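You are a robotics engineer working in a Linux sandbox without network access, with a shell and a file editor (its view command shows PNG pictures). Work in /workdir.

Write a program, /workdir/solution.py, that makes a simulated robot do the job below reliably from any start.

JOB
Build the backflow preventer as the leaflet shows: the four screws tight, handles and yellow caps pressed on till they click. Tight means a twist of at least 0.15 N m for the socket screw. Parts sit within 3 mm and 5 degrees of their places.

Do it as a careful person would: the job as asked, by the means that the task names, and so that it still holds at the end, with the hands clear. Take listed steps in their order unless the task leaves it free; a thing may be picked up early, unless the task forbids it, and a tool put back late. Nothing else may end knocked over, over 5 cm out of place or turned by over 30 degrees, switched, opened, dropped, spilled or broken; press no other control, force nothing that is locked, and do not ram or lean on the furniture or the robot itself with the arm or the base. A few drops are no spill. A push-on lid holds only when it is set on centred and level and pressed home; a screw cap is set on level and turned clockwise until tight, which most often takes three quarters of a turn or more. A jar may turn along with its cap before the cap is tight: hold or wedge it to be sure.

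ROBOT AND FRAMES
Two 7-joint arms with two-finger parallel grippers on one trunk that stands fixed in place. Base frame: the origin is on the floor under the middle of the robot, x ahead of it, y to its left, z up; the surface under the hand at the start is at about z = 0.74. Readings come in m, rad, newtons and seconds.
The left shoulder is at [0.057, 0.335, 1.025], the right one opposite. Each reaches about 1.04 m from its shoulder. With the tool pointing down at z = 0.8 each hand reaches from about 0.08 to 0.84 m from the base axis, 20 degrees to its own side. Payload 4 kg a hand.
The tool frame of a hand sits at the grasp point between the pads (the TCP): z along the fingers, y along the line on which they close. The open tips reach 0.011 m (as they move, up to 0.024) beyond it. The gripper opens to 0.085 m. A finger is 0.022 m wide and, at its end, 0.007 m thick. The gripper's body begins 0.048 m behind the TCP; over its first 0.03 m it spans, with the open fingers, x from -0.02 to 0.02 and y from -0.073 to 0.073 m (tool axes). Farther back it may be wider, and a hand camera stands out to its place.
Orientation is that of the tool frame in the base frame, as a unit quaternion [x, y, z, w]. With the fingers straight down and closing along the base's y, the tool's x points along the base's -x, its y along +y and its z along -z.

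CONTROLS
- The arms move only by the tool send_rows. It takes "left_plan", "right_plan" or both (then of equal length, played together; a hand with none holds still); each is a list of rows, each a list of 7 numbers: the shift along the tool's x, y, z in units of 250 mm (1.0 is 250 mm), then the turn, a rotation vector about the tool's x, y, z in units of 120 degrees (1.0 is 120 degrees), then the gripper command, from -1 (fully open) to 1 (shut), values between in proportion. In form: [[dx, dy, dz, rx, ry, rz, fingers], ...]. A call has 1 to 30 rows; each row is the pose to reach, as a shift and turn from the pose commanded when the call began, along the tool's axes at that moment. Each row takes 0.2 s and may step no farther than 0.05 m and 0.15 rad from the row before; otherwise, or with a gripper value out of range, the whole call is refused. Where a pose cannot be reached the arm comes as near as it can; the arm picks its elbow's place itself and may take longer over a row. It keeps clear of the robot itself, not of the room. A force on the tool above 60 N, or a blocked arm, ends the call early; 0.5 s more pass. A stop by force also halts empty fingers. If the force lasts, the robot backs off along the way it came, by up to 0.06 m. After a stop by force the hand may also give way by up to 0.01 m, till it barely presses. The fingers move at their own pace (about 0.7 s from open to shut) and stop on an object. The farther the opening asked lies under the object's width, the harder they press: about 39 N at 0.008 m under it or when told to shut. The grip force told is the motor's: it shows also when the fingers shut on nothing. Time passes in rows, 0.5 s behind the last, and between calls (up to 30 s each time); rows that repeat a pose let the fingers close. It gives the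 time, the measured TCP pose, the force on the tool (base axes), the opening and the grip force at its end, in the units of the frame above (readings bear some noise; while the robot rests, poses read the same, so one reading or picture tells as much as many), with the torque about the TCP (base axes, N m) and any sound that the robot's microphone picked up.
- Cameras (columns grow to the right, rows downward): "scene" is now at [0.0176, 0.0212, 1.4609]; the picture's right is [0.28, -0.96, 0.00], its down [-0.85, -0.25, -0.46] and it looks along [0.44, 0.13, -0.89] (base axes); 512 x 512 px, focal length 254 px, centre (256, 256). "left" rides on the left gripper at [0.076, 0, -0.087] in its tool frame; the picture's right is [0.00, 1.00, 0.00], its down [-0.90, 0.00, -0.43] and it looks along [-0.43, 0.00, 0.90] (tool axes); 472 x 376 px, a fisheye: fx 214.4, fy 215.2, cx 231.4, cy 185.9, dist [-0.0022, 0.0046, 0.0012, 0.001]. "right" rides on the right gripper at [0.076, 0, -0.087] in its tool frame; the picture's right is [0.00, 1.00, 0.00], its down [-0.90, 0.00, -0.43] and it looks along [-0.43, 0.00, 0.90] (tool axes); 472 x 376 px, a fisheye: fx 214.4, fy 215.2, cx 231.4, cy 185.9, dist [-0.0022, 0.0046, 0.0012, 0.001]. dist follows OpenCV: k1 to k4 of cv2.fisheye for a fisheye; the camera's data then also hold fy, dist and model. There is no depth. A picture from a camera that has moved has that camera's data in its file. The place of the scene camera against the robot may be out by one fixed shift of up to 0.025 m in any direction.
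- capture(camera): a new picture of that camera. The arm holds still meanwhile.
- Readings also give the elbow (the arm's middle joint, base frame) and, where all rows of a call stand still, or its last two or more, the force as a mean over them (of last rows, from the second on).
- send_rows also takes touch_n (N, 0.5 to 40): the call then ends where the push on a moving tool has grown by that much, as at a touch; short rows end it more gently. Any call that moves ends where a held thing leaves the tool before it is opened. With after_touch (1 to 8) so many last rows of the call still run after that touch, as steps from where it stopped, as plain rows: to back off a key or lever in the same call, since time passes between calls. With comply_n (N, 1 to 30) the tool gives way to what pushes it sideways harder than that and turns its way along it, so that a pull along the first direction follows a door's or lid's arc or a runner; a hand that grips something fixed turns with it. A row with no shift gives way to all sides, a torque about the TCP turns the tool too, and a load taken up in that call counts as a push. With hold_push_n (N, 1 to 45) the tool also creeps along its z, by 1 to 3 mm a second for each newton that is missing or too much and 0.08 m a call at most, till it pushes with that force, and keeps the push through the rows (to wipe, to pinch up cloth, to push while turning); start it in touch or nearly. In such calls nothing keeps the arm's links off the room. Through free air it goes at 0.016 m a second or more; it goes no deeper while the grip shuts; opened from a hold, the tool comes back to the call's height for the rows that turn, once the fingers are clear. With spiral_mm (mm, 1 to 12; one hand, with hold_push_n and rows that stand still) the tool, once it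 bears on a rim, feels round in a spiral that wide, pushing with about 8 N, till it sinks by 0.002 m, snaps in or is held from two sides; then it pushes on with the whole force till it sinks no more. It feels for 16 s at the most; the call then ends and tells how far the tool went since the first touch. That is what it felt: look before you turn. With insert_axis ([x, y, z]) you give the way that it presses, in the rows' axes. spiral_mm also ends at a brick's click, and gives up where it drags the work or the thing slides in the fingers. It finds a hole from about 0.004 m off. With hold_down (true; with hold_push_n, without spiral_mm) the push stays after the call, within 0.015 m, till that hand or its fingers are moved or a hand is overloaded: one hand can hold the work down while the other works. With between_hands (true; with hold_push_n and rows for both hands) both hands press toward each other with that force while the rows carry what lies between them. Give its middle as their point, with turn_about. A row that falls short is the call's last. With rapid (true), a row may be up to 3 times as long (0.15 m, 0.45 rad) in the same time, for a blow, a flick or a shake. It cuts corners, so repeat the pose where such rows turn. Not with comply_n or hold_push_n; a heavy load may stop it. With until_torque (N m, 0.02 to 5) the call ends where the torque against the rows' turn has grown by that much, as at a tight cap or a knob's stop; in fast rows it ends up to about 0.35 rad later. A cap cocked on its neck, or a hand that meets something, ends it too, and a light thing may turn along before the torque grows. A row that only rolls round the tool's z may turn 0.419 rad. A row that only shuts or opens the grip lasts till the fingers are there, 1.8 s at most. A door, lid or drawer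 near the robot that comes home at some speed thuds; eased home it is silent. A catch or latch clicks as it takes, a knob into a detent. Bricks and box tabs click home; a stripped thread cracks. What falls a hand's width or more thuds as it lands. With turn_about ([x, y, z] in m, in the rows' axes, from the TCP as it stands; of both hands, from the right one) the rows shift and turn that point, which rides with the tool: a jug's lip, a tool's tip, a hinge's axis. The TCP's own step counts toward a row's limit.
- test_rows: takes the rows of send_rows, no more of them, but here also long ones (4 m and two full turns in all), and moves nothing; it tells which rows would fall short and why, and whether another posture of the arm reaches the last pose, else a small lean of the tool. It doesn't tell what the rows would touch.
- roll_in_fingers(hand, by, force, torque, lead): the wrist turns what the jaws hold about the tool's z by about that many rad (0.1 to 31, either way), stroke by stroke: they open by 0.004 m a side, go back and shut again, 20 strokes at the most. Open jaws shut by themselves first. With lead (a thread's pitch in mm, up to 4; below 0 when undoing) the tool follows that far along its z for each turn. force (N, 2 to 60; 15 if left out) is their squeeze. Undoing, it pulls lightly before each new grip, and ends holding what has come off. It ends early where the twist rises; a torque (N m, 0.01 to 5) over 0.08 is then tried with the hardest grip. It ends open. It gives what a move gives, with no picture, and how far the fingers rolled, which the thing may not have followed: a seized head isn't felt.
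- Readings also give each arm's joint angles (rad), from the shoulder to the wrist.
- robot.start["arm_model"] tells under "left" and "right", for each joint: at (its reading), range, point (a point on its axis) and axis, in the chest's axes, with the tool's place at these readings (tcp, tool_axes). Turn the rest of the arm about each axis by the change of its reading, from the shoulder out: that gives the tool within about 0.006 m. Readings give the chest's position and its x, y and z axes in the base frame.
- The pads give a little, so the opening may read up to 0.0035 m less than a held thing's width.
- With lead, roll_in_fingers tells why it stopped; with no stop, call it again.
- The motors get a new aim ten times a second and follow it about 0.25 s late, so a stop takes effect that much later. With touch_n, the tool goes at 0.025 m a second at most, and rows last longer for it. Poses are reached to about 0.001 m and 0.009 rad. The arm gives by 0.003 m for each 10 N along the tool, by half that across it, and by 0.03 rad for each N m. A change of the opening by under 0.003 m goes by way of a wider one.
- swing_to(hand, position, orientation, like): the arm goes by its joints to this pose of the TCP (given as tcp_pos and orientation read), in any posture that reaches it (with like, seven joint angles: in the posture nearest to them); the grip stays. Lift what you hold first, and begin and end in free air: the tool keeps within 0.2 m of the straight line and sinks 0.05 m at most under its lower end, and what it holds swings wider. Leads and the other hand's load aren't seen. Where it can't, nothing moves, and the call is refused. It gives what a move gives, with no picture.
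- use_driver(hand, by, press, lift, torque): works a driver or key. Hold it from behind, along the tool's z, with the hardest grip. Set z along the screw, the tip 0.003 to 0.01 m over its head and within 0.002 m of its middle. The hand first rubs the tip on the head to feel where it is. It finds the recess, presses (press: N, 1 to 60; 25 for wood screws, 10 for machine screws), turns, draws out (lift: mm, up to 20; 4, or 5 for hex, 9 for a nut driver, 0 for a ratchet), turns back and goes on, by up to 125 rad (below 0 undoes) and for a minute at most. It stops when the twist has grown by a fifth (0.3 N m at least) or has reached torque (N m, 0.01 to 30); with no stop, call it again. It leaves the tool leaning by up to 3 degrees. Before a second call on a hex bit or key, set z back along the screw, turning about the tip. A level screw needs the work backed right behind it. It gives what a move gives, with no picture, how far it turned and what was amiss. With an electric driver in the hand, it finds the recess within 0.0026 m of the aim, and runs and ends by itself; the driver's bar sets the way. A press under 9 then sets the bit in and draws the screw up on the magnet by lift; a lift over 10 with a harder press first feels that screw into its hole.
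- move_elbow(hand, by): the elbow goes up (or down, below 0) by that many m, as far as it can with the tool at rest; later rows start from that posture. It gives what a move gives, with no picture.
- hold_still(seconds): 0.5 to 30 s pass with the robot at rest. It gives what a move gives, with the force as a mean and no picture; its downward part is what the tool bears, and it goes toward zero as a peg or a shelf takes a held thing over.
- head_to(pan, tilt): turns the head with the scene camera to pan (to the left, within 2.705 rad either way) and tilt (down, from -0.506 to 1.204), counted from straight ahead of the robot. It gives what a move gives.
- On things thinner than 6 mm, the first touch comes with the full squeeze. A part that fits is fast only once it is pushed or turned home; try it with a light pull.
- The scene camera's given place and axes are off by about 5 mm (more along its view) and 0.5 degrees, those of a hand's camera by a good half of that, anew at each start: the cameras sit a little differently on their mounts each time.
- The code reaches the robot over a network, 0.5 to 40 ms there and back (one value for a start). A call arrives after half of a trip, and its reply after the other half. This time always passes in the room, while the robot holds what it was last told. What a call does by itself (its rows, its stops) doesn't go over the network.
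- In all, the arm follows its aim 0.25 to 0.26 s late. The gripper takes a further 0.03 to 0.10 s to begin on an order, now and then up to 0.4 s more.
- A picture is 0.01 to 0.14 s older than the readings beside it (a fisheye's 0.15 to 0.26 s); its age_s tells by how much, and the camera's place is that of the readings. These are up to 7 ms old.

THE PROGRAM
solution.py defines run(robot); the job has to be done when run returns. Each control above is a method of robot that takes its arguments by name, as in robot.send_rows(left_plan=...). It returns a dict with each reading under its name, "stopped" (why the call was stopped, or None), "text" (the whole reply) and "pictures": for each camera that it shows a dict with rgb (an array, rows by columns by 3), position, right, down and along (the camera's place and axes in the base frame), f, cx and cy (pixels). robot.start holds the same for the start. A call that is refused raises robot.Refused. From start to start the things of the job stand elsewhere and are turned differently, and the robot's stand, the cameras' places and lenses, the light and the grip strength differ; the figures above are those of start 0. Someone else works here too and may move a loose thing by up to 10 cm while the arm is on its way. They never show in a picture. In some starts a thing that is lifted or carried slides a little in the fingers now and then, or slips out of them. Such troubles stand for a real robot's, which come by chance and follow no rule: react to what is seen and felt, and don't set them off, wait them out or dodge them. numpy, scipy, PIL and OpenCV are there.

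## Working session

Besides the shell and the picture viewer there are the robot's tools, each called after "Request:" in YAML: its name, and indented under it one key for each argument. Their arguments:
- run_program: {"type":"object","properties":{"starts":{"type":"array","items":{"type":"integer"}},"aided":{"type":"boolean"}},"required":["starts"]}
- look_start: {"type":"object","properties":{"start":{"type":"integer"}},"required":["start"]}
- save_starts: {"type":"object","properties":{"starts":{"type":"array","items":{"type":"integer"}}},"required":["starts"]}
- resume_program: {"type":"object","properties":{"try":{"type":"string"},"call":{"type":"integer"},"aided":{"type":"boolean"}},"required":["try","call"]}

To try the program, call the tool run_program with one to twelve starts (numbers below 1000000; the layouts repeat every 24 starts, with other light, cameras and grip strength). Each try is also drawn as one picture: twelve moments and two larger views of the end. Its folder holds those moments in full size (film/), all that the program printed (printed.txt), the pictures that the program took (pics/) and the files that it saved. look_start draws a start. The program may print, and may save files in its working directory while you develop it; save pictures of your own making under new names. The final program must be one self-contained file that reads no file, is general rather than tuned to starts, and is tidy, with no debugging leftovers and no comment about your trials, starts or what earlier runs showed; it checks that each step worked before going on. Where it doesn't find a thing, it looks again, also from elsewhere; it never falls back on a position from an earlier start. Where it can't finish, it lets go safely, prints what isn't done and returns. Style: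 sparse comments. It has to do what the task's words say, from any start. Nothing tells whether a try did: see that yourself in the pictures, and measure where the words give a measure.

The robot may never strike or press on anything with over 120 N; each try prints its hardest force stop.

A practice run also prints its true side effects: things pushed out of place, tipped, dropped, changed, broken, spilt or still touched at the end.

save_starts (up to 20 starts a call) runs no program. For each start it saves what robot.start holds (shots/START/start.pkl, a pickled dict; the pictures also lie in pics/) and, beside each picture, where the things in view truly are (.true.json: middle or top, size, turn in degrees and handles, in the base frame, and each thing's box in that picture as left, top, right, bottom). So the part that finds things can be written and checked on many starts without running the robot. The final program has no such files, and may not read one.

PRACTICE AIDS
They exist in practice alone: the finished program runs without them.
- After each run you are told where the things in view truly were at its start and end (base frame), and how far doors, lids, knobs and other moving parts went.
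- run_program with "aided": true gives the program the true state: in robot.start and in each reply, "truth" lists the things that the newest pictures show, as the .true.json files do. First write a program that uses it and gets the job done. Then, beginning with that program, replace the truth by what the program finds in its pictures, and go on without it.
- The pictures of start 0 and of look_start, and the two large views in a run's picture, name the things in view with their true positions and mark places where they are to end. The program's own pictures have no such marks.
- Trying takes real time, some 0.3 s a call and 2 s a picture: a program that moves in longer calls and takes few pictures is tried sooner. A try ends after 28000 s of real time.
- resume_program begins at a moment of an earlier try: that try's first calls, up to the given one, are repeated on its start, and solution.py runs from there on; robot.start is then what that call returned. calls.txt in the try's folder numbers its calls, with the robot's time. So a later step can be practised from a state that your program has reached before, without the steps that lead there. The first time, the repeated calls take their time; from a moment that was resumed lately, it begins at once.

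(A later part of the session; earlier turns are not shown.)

```bash
cd /workdir && python3 -c "
from PIL import Image
im=Image.open('runs/032_start60/film.png'); print(im.size)
im=Image.open('runs/032_start60/film/'+sorted(__import__('os').listdir('runs/032_start60/film'))[-1]); print(im.size)
"; for s in 64 65 67 61; do echo == $s; grep -E "TROUBLE|SIGHTING|EXAMINED|key|bar " runs/032_start$s/log.txt | grep -v send_rows | cut -c1-170; done
```

```text
(1280, 1000)
(640, 400)
== 64
  92.6 #55    found key in its block 0.71 [704.04 389.92 740.  ] 6
 177.6 #83 TROUBLE the fingers missed the seat @461
 201.5 #103    found key in its block 0.71 [704.04 389.92 740.  ] 6
 201.5 #103 SIGHTING seat 0.71 [389.14 218.52 749.75] [0. 0. 1.] @635
 272.9 #120 EXAMINED seat 4 (array([389.05, 218.27, 749.75]), array([0., 0., 1.])) None @686
 496.9 #248 EXAMINED screw 4 (array([662.91,  82.09, 815.83]), array([-0.01, -0.01,  1.  ])) None @1140
1159.2 #487    bar [-0.31  0.01 -0.01] [703.87 389.82 750.  ]
1182.1 #499    key -0.7 -2.7 [0.32 0.18] [-1.6  0.3  0.3] True 0.87 -0.01
1183.4 #501    key tight None
1197.6 #509    key -0.6 -2.5 [-0.22  0.44] [-0.2 -0.1  0.4] True 0.84 0.02
1199.7 #511    key tight None
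1213.0 #519    key 0.4 -1.0 [-0.48  0.27] [-0.5  0.  -0.2] True 0.90 -0.01
1223.4 #525    key -1.0 -3.7 [-0.34  0.44] [-0.1  0.2  1. ] True 1.00 0.02
1224.8 #527    key tight None
1238.7 #535    key -1.1 -3.3 [-0.15  0.24] [-0.1 -0.1 -0.9] True 1.22 -0.02
1240.0 #537    key tight None
== 65
  91.4 #55    found key in its block 0.61 [578.11 351.02 740.  ] 11
 134.5 #62 TROUBLE the fingers missed the seat @434
 161.1 #84    found key in its block 0.61 [578.11 351.02 740.  ] 11
 161.1 #84 SIGHTING seat 0.75 [382.37  -8.71 749.75] [0. 0. 1.] @602
 235.3 #103 EXAMINED seat 4 (array([382.6 ,  -9.06, 749.75]), array([0., 0., 1.])) None @669
 528.5 #261 EXAMINED screw 4 (array([526.78, 148.1 , 815.29]), array([0.02, 0.01, 1.  ])) None @1207
 621.2 #299 EXAMINED screw 4 (array([562.89,  32.41, 816.07]), array([-0.  , -0.01,  1.  ])) None @1415
1196.6 #481    bar [-0.53 -0.08  0.11] [577.78 351.41 750.  ]
1220.9 #495    key 0.4 -0.6 [0.16 0.03] [ 0.  -0.2 -0.2] False 1.30 0.03
1231.5 #501    key -0.7 -2.6 [0.28 0.76] [ 0.2 -0.4 -1.2] True 0.93 0.0
1232.8 #503    key tight None
1244.9 #511    key -0.7 -2.6 [0.17 0.34] [-0.9  0.7 -0.4] True 0.45 0.0
1246.2 #513    key tight None
1259.0 #521    key -0.5 -2.7 [-0.07 -0.15] [ 0.8  0.2 -0.8] True 0.88 0.0
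1260.4 #523    key tight None
1272.4 #531    key -4.3 -4.4 [0.39 0.41] [-0.4 -0.6  1. ] True 0.35 0.04
1273.8 #533    key tight None
1423.8 #604 EXAMINED handle 4 (array([329.22, -43.76, 749.15]), array([0., 0., 1.])) None @2701
== 67
  91.5 #56    found key in its block 0.66 [695.19 287.38 740.  ] 163
 228.4 #115 TROUBLE the poppet is not where it was @552
 250.0 #135    found key in its block 0.66 [695.19 287.38 740.  ] 163
 250.0 #135 SIGHTING poppet 0.71 [524.72 211.3  755.9 ] [0. 0. 1.] @754
 319.3 #152 EXAMINED poppet 4 (array([524.47, 210.78, 755.9 ]), array([0., 0., 1.])) None @839
 574.7 #276 EXAMINED screw 4 (array([612.81, -17.68, 816.27]), array([ 0., -0.,  1.])) None @1374
 671.0 #313 EXAMINED screw 4 (array([612.99,  98.01, 816.28]), array([-0.,  0.,  1.])) None @1537
1556.2 #641 EXAMINED cap 4 (array([440.41,  39.9 , 747.8 ]), array([0., 0., 1.])) None @2989
== 61
  91.3 #56    found key in its block 0.71 [637.59 302.31 740.  ] 2
 169.9 #85 TROUBLE the seat slipped out of the fingers @407
 194.7 #106    found key in its block 0.71 [637.59 302.31 740.  ] 2
 194.7 #106 SIGHTING seat 0.62 [417.57 -97.97 749.75] [0. 0. 1.] @666
 263.6 #125 EXAMINED seat 4 (array([417.39, -98.36, 749.75]), array([0., 0., 1.])) None @738
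 499.4 #250 EXAMINED screw 4 (array([576.93, -17.96, 816.67]), array([-0.  , -0.01,  1.  ])) None @1103
 569.8 #281 TROUBLE the screw slipped out of the fingers @1233
 594.3 #301    found key in its block 0.71 [637.59 302.31 740.  ] 2
 594.3 #301 SIGHTING screw 0.65 [613.16 -17.32 816.2 ] [-0.03 -0.04  1.  ] @1340
 654.3 #320 EXAMINED screw 4 (array([613.33, -17.92, 815.96]), array([-0.02, -0.  ,  1.  ])) None @1490
 654.3 #320 SIGHTING screw 0.32 [604.36 109.48 744.9 ] [ 0.99 -0.01  0.12] @1490
 654.3 #320 SIGHTING screw 0.23 [586.74  39.04 835.96] [-1.   -0.01  0.09] @1490
```

View /workdir/runs/032_start64/film.png

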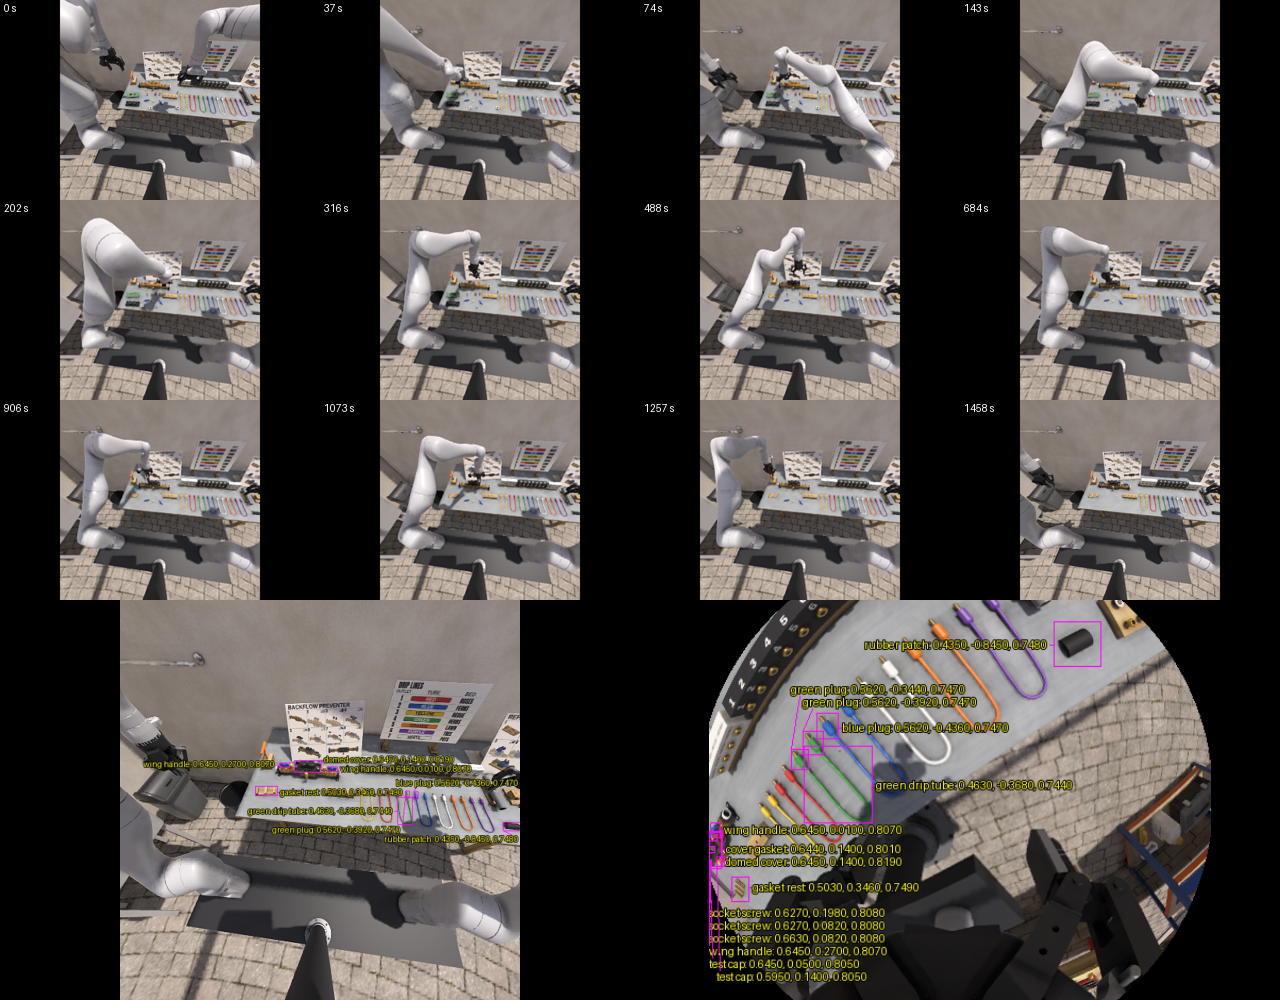

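```bash
cd /workdir && cat src/a_geometry.py src/b_models.py src/c_vision.py
```

```text
"""Builds the backflow preventer. Lengths are in mm, angles in rad, forces in N."""
import math
from collections import defaultdict
from contextlib import suppress
from copy import copy
from dataclasses import dataclass, replace
from functools import cached_property, lru_cache, partial
from itertools import product, zip_longest

import cv2
import numpy as np
from scipy import ndimage
from scipy.optimize import least_squares, linear_sum_assignment
from scipy.spatial import ConvexHull, KDTree
from scipy.spatial.transform import Rotation

PI = math.pi
UP = np.array([0.0, 0.0, 1.0])
TABLE = 740.0
FLANGE_HEIGHT = 60.0
CRUISE = 150.0
LEAFLET_LEAN = 0.61


class Failed(Exception):
    """A step did not work."""


class Lost(Failed):
    """A part is nowhere to be seen."""


# ---------------------------------------------------------------- frames

def frame(position=(0, 0, 0), axes=np.eye(3)):
    pose = np.eye(4)
    pose[:3, :3], pose[:3, 3] = axes, position
    return pose


def spin(x=0.0, y=0.0, z=0.0):
    return frame(axes=cv2.Rodrigues(np.array([x, y, z], float))[0])


def at(x=0.0, y=0.0, z=0.0, yaw=0.0):
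    c, s = math.cos(yaw), math.sin(yaw)
    return np.array([[c, -s, 0, x], [s, c, 0, y], [0, 0, 1, z], [0, 0, 0, 1.0]])


def inverse(pose):
    return frame(-pose[:3, 3] @ pose[:3, :3], pose[:3, :3].T)


def apply(pose, points):
    return np.asarray(points, float) @ pose[:3, :3].T + pose[:3, 3]


def shifted(pose, by):
    return frame(pose[:3, 3] + by, pose[:3, :3])


def turned(pose, point, turn):
    """The pose turned about a point, by a rotation vector in the base's axes."""
    return frame(point) @ spin(*turn) @ frame(-point) @ pose


def wrapped(angle):
    return (angle + PI) % (2 * PI) - PI


def heading(pose):
    return math.atan2(-pose[0, 1], pose[1, 1])


def lean(pose):
    """The angle between the pose's z and the vertical."""
    return math.acos(min(abs(pose[2, 2]), 1))


def angle_between(a, b):
    return math.acos(np.clip((np.sum(a[:3, :3] * b[:3, :3]) - 1) / 2, -1, 1))


def distance(a, b):
    return float(np.linalg.norm(a[:3, 3] - b[:3, 3]))


# ---------------------------------------------------------------- shapes

RAY_STEPS = 1.2 * 1.28 ** np.arange(19)


def disc(radius, low, high, x=0, y=0):
    return x, y, radius, radius, radius, low, high


def slab(half_x, half_y, low, high, x=0, y=0, corner=0):
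    return x, y, half_x, half_y, corner, low, high


def rim(x, y, half_x, half_y, corner, z, step):
    """Points and tangents along a level rectangle with rounded corners."""
    points, tangents = [], []
    for k, (sx, sy) in enumerate(((1, 1), (-1, 1), (-1, -1), (1, -1))):
        centre = np.array([x + sx * (half_x - corner), y + sy * (half_y - corner), z])
        count = math.ceil(corner * PI / 2 / step)
        for a in (k + (np.arange(count) + 0.5) / max(count, 1)) * PI / 2:
            points.append(centre + corner * np.array([math.cos(a), math.sin(a), 0]))
            tangents.append([-math.sin(a), math.cos(a), 0])
        a, length = (k + 1) * PI / 2, 2 * ((half_x, half_y)[k % 2] - corner)
        out, along = np.array([math.cos(a), math.sin(a), 0]), np.array([-math.sin(a), math.cos(a), 0])
        count = math.ceil(length / step)
        for s in (np.arange(count) + 0.5) / max(count, 1) * length:
            points.append(centre + corner * out + s * along)
            tangents.append(along)
    return np.array(points), np.array(tangents)


class Shape:
    """A union of upright prisms. Holes are circles (x, y, radius, z) on their faces."""

    def __init__(self, prisms, holes=(), step=2.0):
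        self.prisms, self.holes, self.step = np.array(prisms, float), list(holes), step
        x, y, half_x, half_y, _, low, high = self.prisms.T
        self.box = np.min([x - half_x, y - half_y, low], 1), np.max([x + half_x, y + half_y, high], 1)
        self._widths = {}

    def signed_distance(self, points):
        x, y, half_x, half_y, corner, low, high = self.prisms.T
        dx = np.abs(points[..., :1] - x) - half_x + corner
        dy = np.abs(points[..., 1:2] - y) - half_y + corner
        side = np.hypot(np.maximum(dx, 0), np.maximum(dy, 0)) + np.minimum(np.maximum(dx, dy), 0) - corner
        end = np.maximum(low - points[..., 2:], points[..., 2:] - high)
        return (np.hypot(np.maximum(side, 0), np.maximum(end, 0)) + np.minimum(np.maximum(side, end), 0)).min(-1)

    def clearance(self, points):
        """The signed distance, with the holes drilled through."""
        return np.max([self.signed_distance(points)]
                      + [radius - np.hypot(*(points[:, :2] - (x, y)).T) for x, y, radius, _ in self.holes], 0)

    def may_be_near(self, columns, limit):
        """A quick test of points, given as columns, against the shape's width at their height."""
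        x, y, half_x, half_y, _, low, high = self.prisms.T
        base = low.min() - limit - 2
        if limit not in self._widths:
            levels = np.arange(base, high.max() + limit + 4)[:, None]
            there = (levels > low - limit - 1) & (levels < high + limit)
            self._widths[limit] = [((np.abs(middle) + half + limit) * there).max(1).astype(np.float32)
                                   for middle, half in ((x, half_x), (y, half_y))]
        wide, deep = (widths.take((columns[2] - base).astype(int), mode="clip") for widths in self._widths[limit])
        return (np.abs(columns[0]) < wide) & (np.abs(columns[1]) < deep)

    def hides(self, points, eye):
        """Which points the shape covers as seen from eye."""
        rays = eye - points + 1e-9
        rays /= np.linalg.norm(rays, axis=1, keepdims=True)
        ends = [(corner - points) / rays for corner in self.box]
        near, far = np.minimum(*ends).max(1, keepdims=True), np.maximum(*ends).min(1, keepdims=True)
        ray, step = np.nonzero((near < RAY_STEPS) & (RAY_STEPS < far))
        covered = np.zeros(len(points), bool)
        if len(ray):
            covered[ray[self.signed_distance(points[ray] + RAY_STEPS[step, None] * rays[ray]) < -0.05]] = True
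        return covered

    @cached_property
    def rims(self):
        return ([rim(*p[:5], z, self.step) for p in self.prisms for z in p[5:]]
                + [rim(x, y, r, r, r, z, self.step) for x, y, r, z in self.holes])

    @cached_property
    def hull(self):
        points = self.surface(8)
        return points[ConvexHull(points).vertices]

    def lowest(self, pose):
        return (self.hull @ pose[2, :3]).min() + pose[2, 3]

    def outline(self, eye):
        """Points and tangents of the edges that show from eye."""
        pieces = list(self.rims)
        for x, y, half_x, half_y, radius, low, high in self.prisms:
            way, feet = eye[:2] - (x, y), []
            if half_x == half_y == radius < np.linalg.norm(way):
                angles = math.atan2(way[1], way[0]) + np.array([-1, 1]) * math.acos(radius / np.linalg.norm(way))
                feet = [(x + radius * math.cos(a), y + radius * math.sin(a), 0) for a in angles]
            elif not radius:
                feet = [(x + a * half_x, y + b * half_y, 0) for a, b in product((-1, 1), repeat=2)]
            z = np.arange(low + 1, high - 0.5, self.step)
            pieces += [(foot + z[:, None] * UP, np.tile(UP, (len(z), 1))) for foot in feet]
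        points, tangents = (np.vstack(p) for p in zip(*pieces))
        seen = (self.signed_distance(points) > -0.05) & ~self.hides(points, eye)
        return points[seen], tangents[seen]

    def surface(self, step=3.0):
        rings = []
        for x, y, half_x, half_y, corner, low, high in self.prisms:
            ring = rim(x, y, half_x, half_y, corner, 0, step)[0]
            ring = np.vstack([ring, [(x + a * half_x, y + b * half_y, 0) for a in (-1, 1) for b in (-1, 1)
                                     if not corner] or ring[:1]])
            rings += [ring + z * UP for z in np.linspace(low, high, 2 + int((high - low) / step / 1.5))]
            for share in np.arange(0, 1, 2 * step / min(half_x, half_y)):
                rings.append((ring[::2] - (x, y, 0)) * share + (x, y, high))
        points = np.vstack(rings)
        return points[self.signed_distance(points) > -0.5]


BORES = [(0, -21), (0, 21)]
SCREW_HOLES = [(-18, 58), (18, -58), (18, 58), (-18, -58)]
STEMS = [(0, -130), (0, 130)]
COCKS = [(0, -90), (0, 90), (-50, 0)]


def plate_holes(radius, z, places):
    return [(x, y, radius, z) for x, y in places]


FLANGE = Shape([slab(28, 69, -0.1, 0, corner=9)], plate_holes(15.7, 0, BORES) + plate_holes(4, 0, SCREW_HOLES), 3)
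BODY = Shape([slab(28, 69, -10, 0, corner=9), slab(22, 43, -60, -10), slab(14, 185, -47, -17),
              slab(14, 7, -37, -23, x=-36), disc(6.5, -38, -12, -50, 0)]
             + [disc(8.5, -17, -4, x, y) for x, y in COCKS] + [disc(5, -4, 7, x, y) for x, y in COCKS]
             + [p for _, y in STEMS for p in (slab(18, 27, -50, -14, y=y), disc(9, -14, -4, y=y),
                                              slab(4, 4, -4, 7, y=y), slab(18, 8, -60, -14, y=y * 1.28),
                                              slab(31, 8, -60, -55, y=y * 1.28))], FLANGE.holes)
SEAT = Shape([disc(15.5, 0, 19.5)], [(0, 0, 9, 19.5), (0, 0, 9, 0), (0, 0, 15.5, 3.5), (0, 0, 15.5, 16)])
POPPET = Shape([disc(7.6, 0, 12.4), disc(13, 12.4, 15.2), disc(7.4, 15.2, 31.8)])
GASKET = Shape([slab(27.9, 69, 0, 3.2, corner=9.5)],
               plate_holes(16, 3.2, BORES) + plate_holes(4.8, 3.2, SCREW_HOLES), 3)
COVER = Shape([slab(28, 69, 0, 7, corner=9)] + [disc(8.7, 6, 13.3, x, y) for x, y in SCREW_HOLES]
              + [disc(19.2, 6, 31, x, y) for x, y in BORES], plate_holes(4.8, 13.3, SCREW_HOLES) + FLANGE.holes, 3)
SCREW = Shape([disc(4, 0, 25.3), disc(6.5, 25.3, 33)], [(0, 0, 3.3, 33)], 1.5)
HANDLE = Shape([disc(9, 0, 18.3), slab(3.4, 26.4, 2.3, 16.5)], [(0, 0, 4.6, 0), (0, 0, 9, 11.7)])
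CAP = Shape([disc(7.3, 0, 13), disc(8, 13, 15.6)], [(0, 0, 5.3, 0)], 1.5)
KEY_IN_BLOCK = Shape([slab(45, 27, 0, 42), disc(3.3, 42, 94), disc(7, 94, 115), slab(48, 7.5, 114.5, 121.5)], step=3)
KEY_PLACE = at(z=10)
KEY_BAR, BAR_ON_KEY = Shape([disc(8, -45.6, 45.6), disc(5.6, -48, 48)]), at(z=108) @ spin(y=PI / 2)
KEY_PROFILE = Shape([disc(3.3, 0, 84), disc(7, 84, 100), slab(47, 0.1, 100, 116)])
BODY_POINTS = BODY.surface()


# ---------------------------------------------------------------- pictures

class View:
    """A picture with its camera. The mount holds the camera's error: shift, then turn."""

    def __init__(self, picture, mount=np.zeros(6)):
        left, _, right = np.linalg.svd(np.array([picture[k] for k in ("right", "down", "along")]).T)
        self.given = frame(1000 * np.array(picture["position"]), left @ right)
        self.rgb = np.asarray(picture["rgb"], np.float32)
        self.focal = np.array([picture["f"], picture.get("fy", picture["f"])])
        self.centre = np.array([picture["cx"], picture["cy"]])
        self.fisheye = picture["dist"] if picture.get("model") == "fisheye" else None
        self.mount, self.blockers = mount, []
        self.free = self.inside(np.dstack(np.indices(self.rgb.shape[:2])[::-1])).astype(np.float32)

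    def camera(self, mount=None):
        mount = self.mount if mount is None else mount
        return self.given @ shifted(spin(*mount[3:]), mount[:3])

    @property
    def eye(self):
        return self.camera()[:3, 3]

    def project(self, points, mount=None):
        q = apply(inverse(self.camera(mount)), points)
        if self.fisheye is None:
            scale = 1 / np.maximum(q[..., 2], 1)
        else:
            radius = np.maximum(np.hypot(q[..., 0], q[..., 1]), 1e-9)
            angle = np.arctan2(radius, q[..., 2])
            scale = angle * np.polyval([*self.fisheye[::-1], 1], angle ** 2) / radius
        return q[..., :2] * scale[..., None] * self.focal + self.centre

    def inside(self, pixels):
        height, width = self.rgb.shape[:2]
        within = (np.abs(pixels - (width / 2, height / 2)) < (width / 2 - 4, height / 2 - 4)).all(-1)
        return within & ((self.fisheye is None) | (np.linalg.norm(pixels - self.centre, axis=-1) < 225))

    def shows(self, point):
        return bool(self.sample(self.project(point[None]), self.free)[0] > 0.5)

    @cached_property
    def white(self):
        """The colour of the table: the median of the greyish pixels."""
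        pixels = self.rgb[::3, ::3][self.free[::3, ::3] > 0]
        return np.median(pixels[np.ptp(pixels, axis=1) <= 0.35 * pixels.max(1)], 0)

    @cached_property
    def field(self):
        field = edge_field(self.rgb)
        return np.dstack([field.real, field.imag]).astype(np.float32)

    def without(self, things):
        """The same picture without what these shapes cover at their poses."""
        covered = np.zeros(self.free.shape, np.uint8)
        for shape, pose in things:
            for prism in shape.prisms:
                levels = np.linspace(prism[5], prism[6], 2 + int((prism[6] - prism[5]) / 2))
                for polygon in self.project(apply(pose, rim(*prism[:5], 0, 3)[0] + levels[:, None, None] * UP)):
                    cv2.fillPoly(covered, [polygon.round().astype(np.int32)], 1)
        view = copy(self)
        view.free, view.blockers = self.free * (1 - cv2.dilate(covered, np.ones((3, 3)))), self.blockers + things
        return view

    def sample(self, pixels, image=None):
        pixels = pixels.astype(np.float32)
        if pixels.ndim == 2:
            return self.sample(pixels[None], image)[0]
        return cv2.remap(self.rgb if image is None else image, pixels[..., 0], pixels[..., 1], cv2.INTER_CUBIC)

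    def flatten(self, grid):
        """The picture on the points of grid, and where it shows them."""
        pixels = self.project(grid)
        return self.sample(pixels), self.sample(pixels, self.free) > 0.9

    def outline(self, shape, pose, others=()):
        """The edges of the placed shape that this picture can show, in the shape's own frame."""
        eye = self.eye
        points, tangents = shape.outline(apply(inverse(pose), eye))
        world = apply(pose, points)
        seen = self.inside(self.project(world))
        for other, place in [*self.blockers, *others]:
            back = inverse(place)
            seen[seen] = ~other.hides(apply(back, world[seen]), apply(back, eye))
        return points[seen], tangents[seen]

    def trace(self, pose, points, tangents):
        pixels = self.project(apply(pose, points))
        along = self.project(apply(pose, points + 0.1 * tangents)) - pixels
        return pixels, along / np.maximum(np.linalg.norm(along, axis=-1, keepdims=True), 1e-9)

    def agreement(self, pixels, along):
        """From -1 to 1: whether the picture has an edge at these pixels that runs this way."""
        field = self.sample(pixels, self.field)
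        return field[..., 0] * (along[..., 1] ** 2 - along[..., 0] ** 2) - 2 * field[..., 1] * along.prod(-1)

    def match(self, shape, pose, others=()):
        """From -1 to 1: how well the edges alone show the shape at this pose."""
        points, tangents = self.outline(shape, pose, others)
        return self.agreement(*self.trace(pose, points, tangents)).mean() if len(points) > 12 else 0

    def edges(self, pose, points, tangents, reach):
        """For each point: the edge found across it within reach px, its normal and a weight."""
        pixels, along = self.trace(pose, points, tangents)
        normal = along[:, ::-1] * (1, -1)
        way = np.arange(-reach - 1.5, reach + 1.51, 0.25)
        across = pixels[:, None] + way[:, None] * normal[:, None]
        profile = sum(self.sample(across + side * along[:, None]) for side in (-0.8, 0, 0.8)) / 3
        slope = 4 * np.linalg.norm(ndimage.gaussian_filter1d(profile, 2.0, axis=1, order=1), axis=2)
        peak = np.zeros(slope.shape, bool)
        peak[:, 6:-6] = (slope[:, 6:-6] >= slope[:, 5:-7]) & (slope[:, 6:-6] > slope[:, 7:-5])
        best = np.argmax(peak * np.sqrt(slope) * np.exp(-0.5 * (way / reach) ** 2), 1).clip(1, len(way) - 2)
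        before, top, after = (slope[np.arange(len(best)), best + k] for k in (-1, 0, 1))
        offset = way[best] + 0.25 * np.clip(0.5 * (before - after) / np.minimum(before - 2 * top + after, -1e-6), -1, 1)
        weight = peak.any(1) * (top > 5) * np.minimum(top / 25, 1)
        return pixels + offset[:, None] * normal, normal, weight


def plane(pose, half_x, half_y, step):
    """A grid of points in the xy plane of pose; rows run along y."""
    x, y = np.meshgrid(np.arange(-half_x, half_x + 0.01, step), np.arange(-half_y, half_y + 0.01, step))
    return apply(pose, np.dstack([x, y, 0 * x]))


def edge_field(image, blur=0.8):
    """Edge direction as a doubled angle, of length up to one whatever the contrast."""
    image = np.log(np.maximum(image, 0) + 25)
    slope = (ndimage.gaussian_filter(image, (blur, blur, 0), (0, 1, 0))
             + 1j * ndimage.gaussian_filter(image, (blur, blur, 0), (1, 0, 0)))
    return (slope ** 2).sum(2) / ((np.abs(slope) ** 2).sum(2) + (0.05 / blur) ** 2)


def stencil(points, values, step):
    half = int(np.abs(points[:, :2]).max() / step) + 2
    kernel = np.zeros((2 * half + 1, 2 * half + 1), complex)
    column, row = np.round(points[:, :2] / step).astype(int).T + half
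    np.add.at(kernel, (row, column), values / len(points))
    return kernel


def edge_match(field, points, tangents, step):
    """How well level edges, centred on each cell in turn, agree with a flattened edge field."""
    kernel = stencil(points, -(tangents[:, 0] + 1j * tangents[:, 1]) ** 2, step)
    return sum(cv2.filter2D(part(field).astype(np.float32), -1, part(kernel).astype(np.float32),
                            borderType=cv2.BORDER_CONSTANT) for part in (np.real, np.imag))


def fit(views, shape, place, spread, reaches, others=(), mount=None):
    """Finds the numbers for which the shape at place(numbers) lies on the edges in the views.

    spread says how far from zero each may be; with mount, the last six correct the camera."""
    scale = np.diag(np.array(spread, float))[:, np.flatnonzero(spread)]
    scaled = np.zeros(scale.shape[1])
    for reach in reaches:
        pose = place(scale @ scaled)
        found = []
        for view in views:
            points, tangents = view.outline(shape, pose, others)
            if len(points):
                found.append((view, points, *view.edges(pose, points, tangents, reach)))

        def errors(trial):
            moved = place(scale @ trial)
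            camera = None if mount is None else (scale @ trial)[-6:]
            return np.concatenate([weight * ((view.project(apply(moved, points), camera) - edge) * normal).sum(1)
                                   for view, points, edge, normal, weight in found] + [0.3 * trial])

        scaled = least_squares(errors, scaled, loss="cauchy", f_scale=max(0.3, reach / 5), max_nfev=8).x
        if mount is not None:
            mount[:] = (scale @ scaled)[-6:]
    return scale @ scaled
```

```bash
cd /workdir && cat src/d_arm.py src/f_planning.py
```

```text
# ---------------------------------------------------------------- arms

UPPER_ARM, FOREARM, WRIST = 420.8, 314.5, 309.6
CAMERA = np.array([76.3, 0.0, -86.6])
TCP_IN_CAMERA = np.array([0.0, 31.6, 111.0])
OPEN = 85.0
TURN_UNIT = math.radians(120)


def tool(position, yaw, tilt=0.0):
    """A hand pose with a level closing line. At yaw 0 the camera is on the robot's side; tilt lowers it."""
    return at(*position, yaw) @ spin(y=PI - tilt)


def fingertip(gap):
    """How far the fingers reach beyond the TCP."""
    return float(np.interp(gap, (0, 15, 31, 44, 56, 70, 85), (23.9, 24.1, 23.4, 21.9, 19.6, 16, 11)))


def jaws(gap):
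    tip, half = fingertip(gap), gap / 2
    prisms = [slab(20, 38, -80, -48)]
    for side in (-1, 1):
        prisms += [slab(11, 3.5, tip - 40, tip, y=side * (half + 3.5)),
                   slab(11, 6.4, tip - 40, tip - 7, y=side * (half + 6.4)),
                   slab(12.5, 11, tip - 44, tip - 39, y=side * (half + 11)),
                   slab(14, 15, tip - 48, tip - 43, y=side * (half + 15)),
                   slab(14, 17.5, tip - 56, tip - 47, y=side * (half + 17.5)),
                   slab(19.5, 9, -60, tip - 55, y=side * (half * 0.6 + 10)),
                   slab(14, 13, -100, tip - 56, y=side * (half * 0.45 + 44))]
    return prisms


@lru_cache(maxsize=None)
def hand_shape(gap):
    return Shape(jaws(gap) + [disc(40, -160, -78), disc(48, -360, -160), slab(30, 15, -135, -83, x=67),
                              slab(14, 22, -122, -83, x=-43), slab(15, 44, -170, -140, x=63)])


def hand_view(picture, pose, gap, mount):
    """The camera is placed from the tool's reading, so that both hands see in one frame."""
    axes = np.array([picture[k] for k in ("right", "down", "along")]).T
    view = View(dict(picture, position=(pose[:3, 3] - axes @ TCP_IN_CAMERA) / 1000), mount)
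    return view.without([(Shape(jaws(gap)), pose)])


def between(start, end, step=40.0, turn=None, turn_step=0.13):
    """Poses from start (left out) to end, turning about the vertical by turn, else the short way round."""
    turn = wrapped(heading(end) - heading(start)) if turn is None else turn
    rest = Rotation.from_matrix((inverse(start) @ at(yaw=-turn) @ end)[:3, :3]).as_rotvec()
    count = max(1, math.ceil(distance(start, end) / step), math.ceil(math.hypot(turn, *rest) / turn_step))
    return [frame(start[:3, 3] + s * (end - start)[:3, 3], (at(yaw=s * turn) @ start @ spin(*s * rest))[:3, :3])
            for s in np.arange(1, count + 1) / count]


@dataclass
class Load:
    part: object
    held: np.ndarray    # its pose in the hand
    width: float


class Arm:
    def __init__(self, robot, side):
        self.robot, self.side, self.sign = robot, side, 1 if side == "left" else -1
        points = robot.start["arm_model"][side]["point"]
        self.shoulder = 1000 * (np.array([*points[0][:2], points[1][2]]) + robot.start["chest position"])
        self.mount = np.zeros(6)
        self.command, self.load, self.heard, self.stuck = -1.0, None, "", False
        self.read(robot.start)

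    def read(self, reply):
        self.reply = reply  #D
        self.stopped = reply["stopped"]
        self.heard += str(reply.get("heard", ""))
        self.pose = frame(1000 * np.array(reply[self.side + "_tcp_pos"]),
                          Rotation.from_quat(reply[self.side + "_orientation"]).as_matrix())
        self.gap = 1000 * reply[self.side + "_finger_gap"]
        self.elbow = 1000 * np.array(reply[self.side + "_elbow"])
        self.force = np.array(reply.get(self.side + "_mean force", reply[self.side + "_ft_force"]))
        self.torque = np.array(reply[self.side + "_ft_torque"])

    def call(self, control, **arguments):
        try:
            self.read(control(**arguments))
        except self.robot.Refused as refusal:
            raise Failed(f"the robot refused a move: {refusal}") from None
        if self.load and (self.gap < self.load.width - 4.5 or "left the tool" in (self.stopped or "")):
            load, self.load = self.load, None
            self.fingers(load.width + 7)
            raise Failed(f"the {load.part.kind.name} slipped out of the fingers")

    def look(self):
        picture = self.robot.capture(camera=self.side)["pictures"][self.side]
        return hand_view(picture, self.pose, self.gap, self.mount)

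    def contact(self):
        """Points just outside the hand where it bears on something, as the force and torque tell."""
        force = np.linalg.norm(self.force)
        steps = np.arange(-300, 100, 2)[:, None] * self.force / force
        line = self.pose[:3, 3] + 1000 * np.cross(self.force, self.torque) / force ** 2 + steps
        gaps = hand_shape(round(self.gap)).signed_distance(apply(inverse(self.pose), line))
        first = np.argmax(gaps <= max(gaps.min(), 0) + 0.5)
        return line[max(first - 4, 0):first + 1]

    def ring(self, pose):
        """The wrist as seen from the shoulder, and the level distances at which it may be."""
        wrist = pose[:3, 3] - WRIST * pose[:3, 2] - self.shoulder
        return wrist, max(255, 135 + 0.75 * wrist[2]), math.sqrt(max(724 ** 2 - wrist[2] ** 2, 0))

    def spare_reach(self, pose):
        wrist, near, far = self.ring(pose)
        return min(math.hypot(*wrist[:2]) - near, far - math.hypot(*wrist[:2]), self.spare_room(pose))

    def spare_room(self, pose):
        """How much nearer the hand may come to the robot's trunk and its other shoulder."""
        other = self.shoulder[0] + 50, -self.shoulder[1]
        axis = [pose[:2, 3] - back * pose[:2, 2] for back in (WRIST, 200, 100)]
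        return min(axis[0][0] - 30, *(math.dist(point, other) - 165 for point in axis))

    def pulled_in(self, pose):
        wrist, near, far = self.ring(pose)
        level = math.hypot(*wrist[:2])
        return shifted(pose, wrist * (1, 1, 0) * (np.clip(level, near + 0.1, far - 0.1) / level - 1))

    def posture(self, pose):
        """With the elbow up: the arm's heading, the slopes of upper arm and forearm, and the wrist's three joints."""
        x, y, z = self.ring(pose)[0]
        span, slope, ahead = math.hypot(x, y, z), math.atan2(z, math.hypot(x, y)), math.atan2(y, x)
        upper, fore = (math.acos(min((a ** 2 + span ** 2 - b ** 2) / (2 * a * span), 1))
                       for a, b in ((UPPER_ARM, FOREARM), (FOREARM, UPPER_ARM)))
        hand = (at(yaw=ahead) @ spin(y=PI / 2 - slope + fore))[:3, :3].T @ pose[:3, :3]
        return np.array([ahead, slope + upper, slope - fore, math.atan2(hand[1, 2], hand[0, 2]),
                         math.acos(min(hand[2, 2], 1)), math.atan2(-hand[2, 1], hand[2, 0])])

    def spare_turn(self, pose):
        """How far the wrist's joints are from their stops."""
        twist, bend, roll = self.posture(pose)[3:]
        return min(PI - abs(twist), PI - abs(roll), 3 * (2.04 - bend), 2 * bend)

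    def rows(self, poses):
        steps = [inverse(self.pose) @ pose for pose in poses]
        return [[*(step[:3, 3] / 250), *(Rotation.from_matrix(step[:3, :3]).as_rotvec() / TURN_UNIT)]
                for step in steps]

    def send(self, rows, **options):
        plan = [[*map(float, row), self.command][:7] for row in rows]
        self.call(self.robot.send_rows, **{self.side + "_plan": plan}, **options)

    def follow(self, poses, settle=2, **options):
        """Goes through the poses; any stop that was not asked for is a failure."""
        poses = [p for a, b in zip([self.pose] + poses, poses) for p in between(a, b, 46, turn_step=0.14)]
        setbacks = 0
        while poses:
            some, poses = between(self.pose, poses[0], 48, turn_step=0.145) + poses[1:20], poses[20:]
            self.send(self.rows(some + some[-1:] * (0 if poses else settle)), **options)
            if "left the tool" in (self.stopped or ""):
                poses = some[min(range(len(some)), key=lambda k: distance(some[k], self.pose)):] + poses
            elif self.stopped and options:
                return
            elif self.stopped:
                raise Failed(f"the {self.side} arm was stopped: {self.stopped}")
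            elif distance(self.pose, some[-1]) > 12 or angle_between(self.pose, some[-1]) > 0.06:
                poses.insert(0, some[-1])
            else:
                continue
            setbacks += 1
            if setbacks > 2 or np.linalg.norm(self.force) > 8:
                self.stuck = np.linalg.norm(self.force) < 4
                raise Failed(f"the {self.side} arm fell short")

    def move(self, pose, step=40.0, **options):
        self.follow(between(self.pose, pose, step), **options)

    def touch_down(self, pose, step):
        """Moves toward the pose until the tool has met something twice at the same place."""
        for attempt in range(5):
            start = self.pose
            self.move(pose, step, touch_n=4, settle=0)
            if not self.stopped or attempt and distance(start, self.pose) < 1:
                return

    def align(self, pose, point=(0, 0, 0), tolerance=0.35):
        """Brings a point that rides with the tool exactly to where pose puts it."""
        for attempt in range(7):
            if np.linalg.norm(self.force) > 8:
                raise Failed(f"something is in the {self.side} hand's way")
            error = apply(pose, point) - apply(self.pose, point)
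            if math.hypot(*error[:2]) < tolerance + 0.03 * attempt and abs(error[2]) < 0.8 \
                    and angle_between(self.pose, pose) < 0.012:
                return
            aim = pose if angle_between(self.pose, pose) > 0.006 else self.pose
            self.move(shifted(aim, apply(self.pose, point) - apply(aim, point) + error * (0.7 if attempt else 1)),
                      settle=0)

    def by_joints(self, goal, step):
        """A straight way to goal on which the wrist's joints go evenly from their first angles to their last."""
        first, last = self.posture(self.pose), self.posture(goal)
        count = math.ceil(max(distance(self.pose, goal) / step, np.abs(last - first).sum() / 0.15, 1))
        way = []
        for share in np.arange(1, count + 1) / count:
            ahead, _, slope, twist, bend, roll = first + share * (last - first)
            axes = at(yaw=ahead) @ spin(y=PI / 2 - slope) @ at(yaw=twist) @ spin(y=bend) @ at(yaw=roll + PI)
            way.append(shifted(axes, self.pose[:3, 3] + share * (goal - self.pose)[:3, 3]))
        return way

    def across(self, goal, step=40.0):
        """The way to goal within reach that suits the wrist, if possible turning about the vertical only."""
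        short = wrapped(heading(goal) - heading(self.pose))
        ways = [between(self.pose, goal, step, turn) for turn in (short, short - math.copysign(2 * PI, short))]
        ways = [[self.pulled_in(pose) for pose in way] for way in ways + [self.by_joints(goal, step)]]
        return max(ways, key=lambda way: min(min(0.5, self.spare_turn(pose), 0.7 + self.spare_room(pose) / 100)
                                             for pose in way))

    def glide(self, goal):
        self.follow(self.across(self.pulled_in(goal)))
        self.raise_elbow()

    def level(self, height, step=12.0, settle=0):
        """Up or down to this height, as straight as the reach allows."""
        goal = shifted(self.pose, (height - self.pose[2, 3]) * UP)
        self.follow([self.pulled_in(pose) for pose in between(self.pose, goal, step)], settle)

    def aim_fingers(self, gap):
        self.command = float(np.clip(1 - 2 * gap / OPEN, -1, 1))

    def fingers(self, gap):
        self.aim_fingers(gap)
        self.send([[0] * 6])

    def roll(self, angle, **options):
        count = math.ceil(abs(angle) / 0.4)
        self.send([[0, 0, 0, 0, 0, s * angle / TURN_UNIT] for s in np.arange(1, count + 1) / count], **options)

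    def ratchet(self, count, stroke, lead):
        """Shuts the fingers, rolls clockwise, opens them as they were and rolls back, count times."""
        rows, shares = [], np.linspace(0, 1, 5)
        for k in range(count):
            rows += [[0, 0, (k + s) * lead / 250, 0, 0, s * stroke / TURN_UNIT, 1] for s in shares]
            rows += [[0, 0, (k + 1) * lead / 250, 0, 0, s * stroke / TURN_UNIT] for s in shares[::-1]]
        self.send(rows)

    def relax(self):
        """Gives way until the tool bears next to nothing."""
        for _ in range(3):
            self.call(self.robot.hold_still, seconds=0.5)
            if np.linalg.norm(self.force) < 2.5:
                return
            self.send(self.rows([shifted(self.pose, self.force * (0.15, 0.15, 0.3))]))

    def swing(self, pose, joints):
        self.call(self.robot.swing_to, hand=self.side, position=(pose[:3, 3] / 1000).tolist(), like=joints,
                  orientation=Rotation.from_matrix(pose[:3, :3]).as_quat().tolist())

    def raise_elbow(self):
        missing = self.shoulder[2] + UPPER_ARM * math.sin(self.posture(self.pose)[1]) - self.elbow[2]
        if missing > 12:
            self.call(self.robot.move_elbow, hand=self.side, by=float(missing - 2) / 1000)

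    def azimuth(self, point):
        return math.atan2(point[1] - self.shoulder[1], point[0] - self.shoulder[0])

    def rest_pose(self):
        return tool((400, 580 * self.sign, 1000), PI + 0.63 * self.sign)

    def unfold(self):
        """From any posture in free air to the rest pose, with the elbow up."""
        self.swing(self.rest_pose(), [-0.63, 0.32, 0, 1.55, 0, 1.27, 0])

    def untangle(self):
        """Out of a posture in which the joints have come to their stops."""
        self.stuck = False
        self.send(self.rows(between(self.pose, shifted(self.pose, (1020 - self.pose[2, 3]) * UP), 15)))
        if self.pose[2, 3] > TABLE + CRUISE:
            self.unfold()


# ---------------------------------------------------------------- planning

LOOK_BACK = 50.0


class Surroundings:
    """What to keep clear of near a place: the table, known things, clutter, and the unseen room above clutter."""

    def __init__(self, table, clouds, centre, failures):
        self.failures = [pose for pose in failures if np.linalg.norm(pose[:3, 3] - centre) < 170]
        self.wariness = 1 + 3 * sum(math.dist(pose[:2, 3], centre[:2]) < 50 for pose in failures)
        clouds = [cloud[np.linalg.norm(cloud[:, :2] - centre[:2], axis=1) < 220] for cloud in clouds]
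        self.table, self.cloud = table, np.vstack(clouds).T.astype(np.float32, order="C")
        self.group = np.repeat(range(len(clouds)), [len(cloud) for cloud in clouds])

    def clearances(self, shape, pose, limit=7.0):
        back = inverse(pose).astype(np.float32)
        local = back[:3, :3] @ self.cloud + back[:3, 3:]
        near = np.flatnonzero(shape.may_be_near(local, limit))
        gaps = shape.signed_distance(local[:, near].T)
        return [gaps[self.group[near] == group].min(initial=limit) for group in range(3)]

    def cost(self, shape, poses):
        worst = 0
        for pose in poses:
            known, clutter, unseen = self.clearances(shape, pose)
            if known < 0.5 or shape.lowest(pose) < self.table + 0.6:
                return math.inf
            worst = max(worst, (7 - known) ** 2 / 8 + 2 / known - 2 / 7
                        + self.wariness * (min((7 - clutter) ** 2 / 12, 35) + min((7 - unseen) / 3, 4)))
        return worst + 6 * sum(any(distance(pose, failure) < 12 and angle_between(pose, failure) < 0.5
                                   for pose in poses[:2]) for failure in self.failures)


@dataclass
class Option:
    cost: float = math.inf
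    arm: Arm = None
    grasp: np.ndarray = None
    width: float = 0.0
    margin: float = 0.0
    leave: np.ndarray = None
    release: np.ndarray = None


def cheapest(options):
    return min(options, key=lambda option: option.cost, default=Option())


def best_choice(choices):
    """The cheapest of these pairs of a place and an option."""
    return min(choices, key=lambda choice: choice[1].cost, default=(None, Option()))


def lean_cost(pose):
    if pose[2, 2] > -0.35 or abs(pose[2, 1]) > 0.85:
        return math.inf
    return 5 * max(lean(pose) - 0.75, 0) + 6 * abs(pose[2, 1]) + 60 * max(abs(pose[2, 1]) - 0.5, 0)


def setting_cost(kind, grip, stance):
    """The least cost of holding a part in this stance on a bare table."""
    poses = [stance @ turn @ grip.pose for turn in kind.turns]
    return min((lean_cost(pose) for pose in poses if hand_shape(grip.width).lowest(pose) > 0.6), default=math.inf)


@lru_cache(maxsize=None)
def righting_step(kind, fall):
    """From one of its stances: the poses that a part can be brought into next, and the best grips for that."""
    for goals in (kind.landings, [at(z=5) @ kind.stances[1][0]]):
        costs = {grip: grip.cost + setting_cost(kind, grip, kind.stances[fall][0])
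                 + min(setting_cost(kind, grip, goal) for goal in goals) for grip in kind.side_grips}
        if min(costs.values()) < math.inf:
            break
    return goals, [grip for grip in sorted(costs, key=costs.get)[:12] if costs[grip] < math.inf]


def posture_cost(arm, poses):
    reach = min(map(arm.spare_reach, poses))
    turn = min(map(arm.spare_turn, poses)) if reach > 0 else 0
    if turn < 0.55:
        return math.inf
    if lean(poses[0]) > 0.5:
        lifts = np.array([0.5, 1]) * max(TABLE + CRUISE + 25 - poses[-1][2, 3], 0)
        if min(arm.spare_turn(arm.pulled_in(shifted(poses[-1], lift * UP))) for lift in lifts) < 0.4:
            return math.inf
    twist = abs(wrapped(heading(poses[0]) - arm.azimuth(poses[0][:3, 3]) - PI))
    return 4 * max(1.1 - turn, 0) + max(20 - reach, 0) / 10 + 0.3 * twist + lean_cost(poses[0])


def best_of_each(arms, kind, pose, grips, way_from, rate):
    """For each arm and grip, the best option over all turns of the hand about the part at pose."""
    best = defaultdict(Option)
    for grip, turn in product(grips, kind.turns):
        grasp = pose @ turn @ grip.pose
        if lean_cost(grasp) == math.inf or hand_shape(grip.width).lowest(grasp) < TABLE:
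            continue
        way = way_from(grasp)
        costs = {arm: posture_cost(arm, way[:2]) for arm in arms}
        if any(cost < best[arm, grip].cost for arm, cost in costs.items()):
            option = rate(way, grip.width)
            for arm, cost in costs.items():
                best[arm, grip] = cheapest([best[arm, grip], replace(option, cost=option.cost + cost, arm=arm)])
    return best


def way_out(grasp):
    """A grasp, the pose from which the hand looks at it, and others that it passes on leaving."""
    back = [grasp @ at(z=-step) for step in (0, LOOK_BACK, 12, 28)]
    return back + [shifted(back[1], height * UP) for height in (30, 60)]


def grasps(arms, part, built, surroundings, grips, margins=(14,)):
    large = [(shape, pose) for shape, pose in built if shape in (BODY, COVER)]

    def leaving(way):
        return min(0.3 * surroundings.cost(part.kind.shape, [pose @ inverse(way[0]) @ part.pose for pose in way[1:]]), 20)

    def rate(way, width):
        cost, margin = min((surroundings.cost(hand_shape(width + m), way) + (14 - m) / 3, m) for m in margins)
        if cost == math.inf:
            return Option()
        unseen, carrying = 8 * hidden(part.spots, apply(way[1], CAMERA), large), leaving(way)
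        if carrying > 1:
            upward = [shifted(way[0], height * UP) for height in (0, 60, 12, 28, 90)]
            if leaving(upward) < carrying - 0.5:
                way, carrying = upward, leaving(upward)
        cost = max(cost, surroundings.cost(hand_shape(width), way if cost or carrying else way[:1]))
        return Option(cost + unseen + carrying, None, way[0], width, margin, way[1])

    return best_of_each(arms, part.kind, part.pose, grips, way_out, rate)


def way_down(kind, release):
    return [shifted(release, lift * UP) for lift in (0, kind.hover + 8, 70)]


def releases(arms, kind, place, surroundings, grips):
    return best_of_each(arms, kind, place, grips, lambda pose: way_down(kind, pose),
                        lambda way, width: Option(surroundings.cost(hand_shape(width + 7), way), grasp=way[0]))


def combine(picks, puts, current, care=1.0, extra=0.0):
    return cheapest(replace(pick, release=puts[arm, grip].grasp,
                            cost=pick.cost + puts[arm, grip].cost + care * grip.cost + (arm is not current) + extra)
                    for (arm, grip), pick in picks.items())


def best_grips(picks, count, extra=lambda grip: 0):
    costs = defaultdict(lambda: math.inf)
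    for (_, grip), pick in picks.items():
        if pick.cost < math.inf:
            costs[grip] = min(costs[grip], pick.cost + grip.cost + extra(grip))
    return [grip for grip in sorted(costs, key=costs.get)[:count] if costs[grip] < math.inf]


def best_view(arms, part, turn, built, surroundings, current):
    """A pose from which the hand's camera sees the part closely, turned so far from the easiest way."""
    options = []
    for arm, tilt, back in product(arms, (0.35, 0.15, 0, -0.3, -0.6), (45, 80, 140)):
        pose = tool(part.top, arm.azimuth(part.top) + PI + turn, tilt) @ at(z=-back)
        cost = posture_cost(arm, [pose]) + back / 25 + 6 * (0.35 - tilt) + 8 * (arm is not current)
        if cost < cheapest(options).cost:
            cost += surroundings.cost(hand_shape(OPEN), [shifted(pose, lift * UP) for lift in (-10, 0, 40)])
            options.append(Option(cost + 5 * hidden(part.spots, apply(pose, CAMERA), built), arm, pose))
    return cheapest(options)


def best_drag(arms, part, surroundings):
    """How to draw a part out of a corner with a fingertip's lower edge on its top, far enough back not to tip it."""
    shape, radius = part.kind.shape, part.kind.shape.prisms[0, 2]
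    bore = max([r for _, _, r, z in shape.holes if r > 5 and apply(part.pose, z * UP)[2] > part.top[2] - 1], default=-1)
    ways = []
    for angle in np.arange(24) * PI / 12:
        shift = 33 * np.array([math.cos(angle), math.sin(angle), 0])
        if all(surroundings.clearances(shape, shifted(part.pose, s * shift))[0] > 0.5 for s in (0.2, 0.4, 0.7)):
            ways.append(((30 - min(surroundings.clearances(shape, shifted(part.pose, shift), 30))) / 6, shift))
    costs, shifts = zip(*sorted(ways, key=lambda way: way[0])[:8]) if ways else ((), np.zeros((0, 3)))
    offsets, trials = np.linspace(-0.7, 0.7, 5) * radius, []
    for side, yaw, x, y in product((0, -1, 1), np.arange(24) * PI / 12, offsets, offsets):
        edge = apply(at(yaw=yaw), [(x, y + along, 0) for along in np.linspace(-1, 1, 15) * (3 if side else 6.5)])
        edge = edge[(bore + 1 < np.linalg.norm(edge, axis=1)) & (np.linalg.norm(edge, axis=1) < radius - 1)]
        if len(edge) >= 5:
            behind = -edge @ np.transpose(shifts) / 33
            footing = (behind + np.sqrt(radius ** 2 + behind ** 2 - (edge ** 2).sum(1)[:, None])).max(0)
            risks = costs + 2 * np.maximum(0.75 * (part.top[2] - surroundings.table) - footing, 0)
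            trials += [(risks[k] + 3 * tilt + abs(side), tilt, side, at(*part.top, yaw) @ at(x, y), shifts[k])
                       for k in np.argsort(risks)[:2] for tilt in (0.5, 0.8, 0.97, 1.12)]
    best = Option()
    for risk, tilt, side, spot, shift in sorted(trials, key=lambda trial: trial[0]):
        if risk > best.cost:
            break
        gap = 64 * abs(side)
        press = spot @ tool((0, side * (gap / 2 + 3.5), 0), 0, -tilt) @ at(11, 0, -fingertip(gap))
        way = [shifted(press, s * shift) for s in (0, 0.3, 0.6, 1)]
        cost = risk + surroundings.cost(hand_shape(gap), way + way_out(press)[1:])
        if cost < best.cost:
            best = cheapest([best] + [Option(cost + posture_cost(arm, way + way_out(press)[1:2]), arm, press, gap,
                                             release=way[-1]) for arm in arms])
    return best
```

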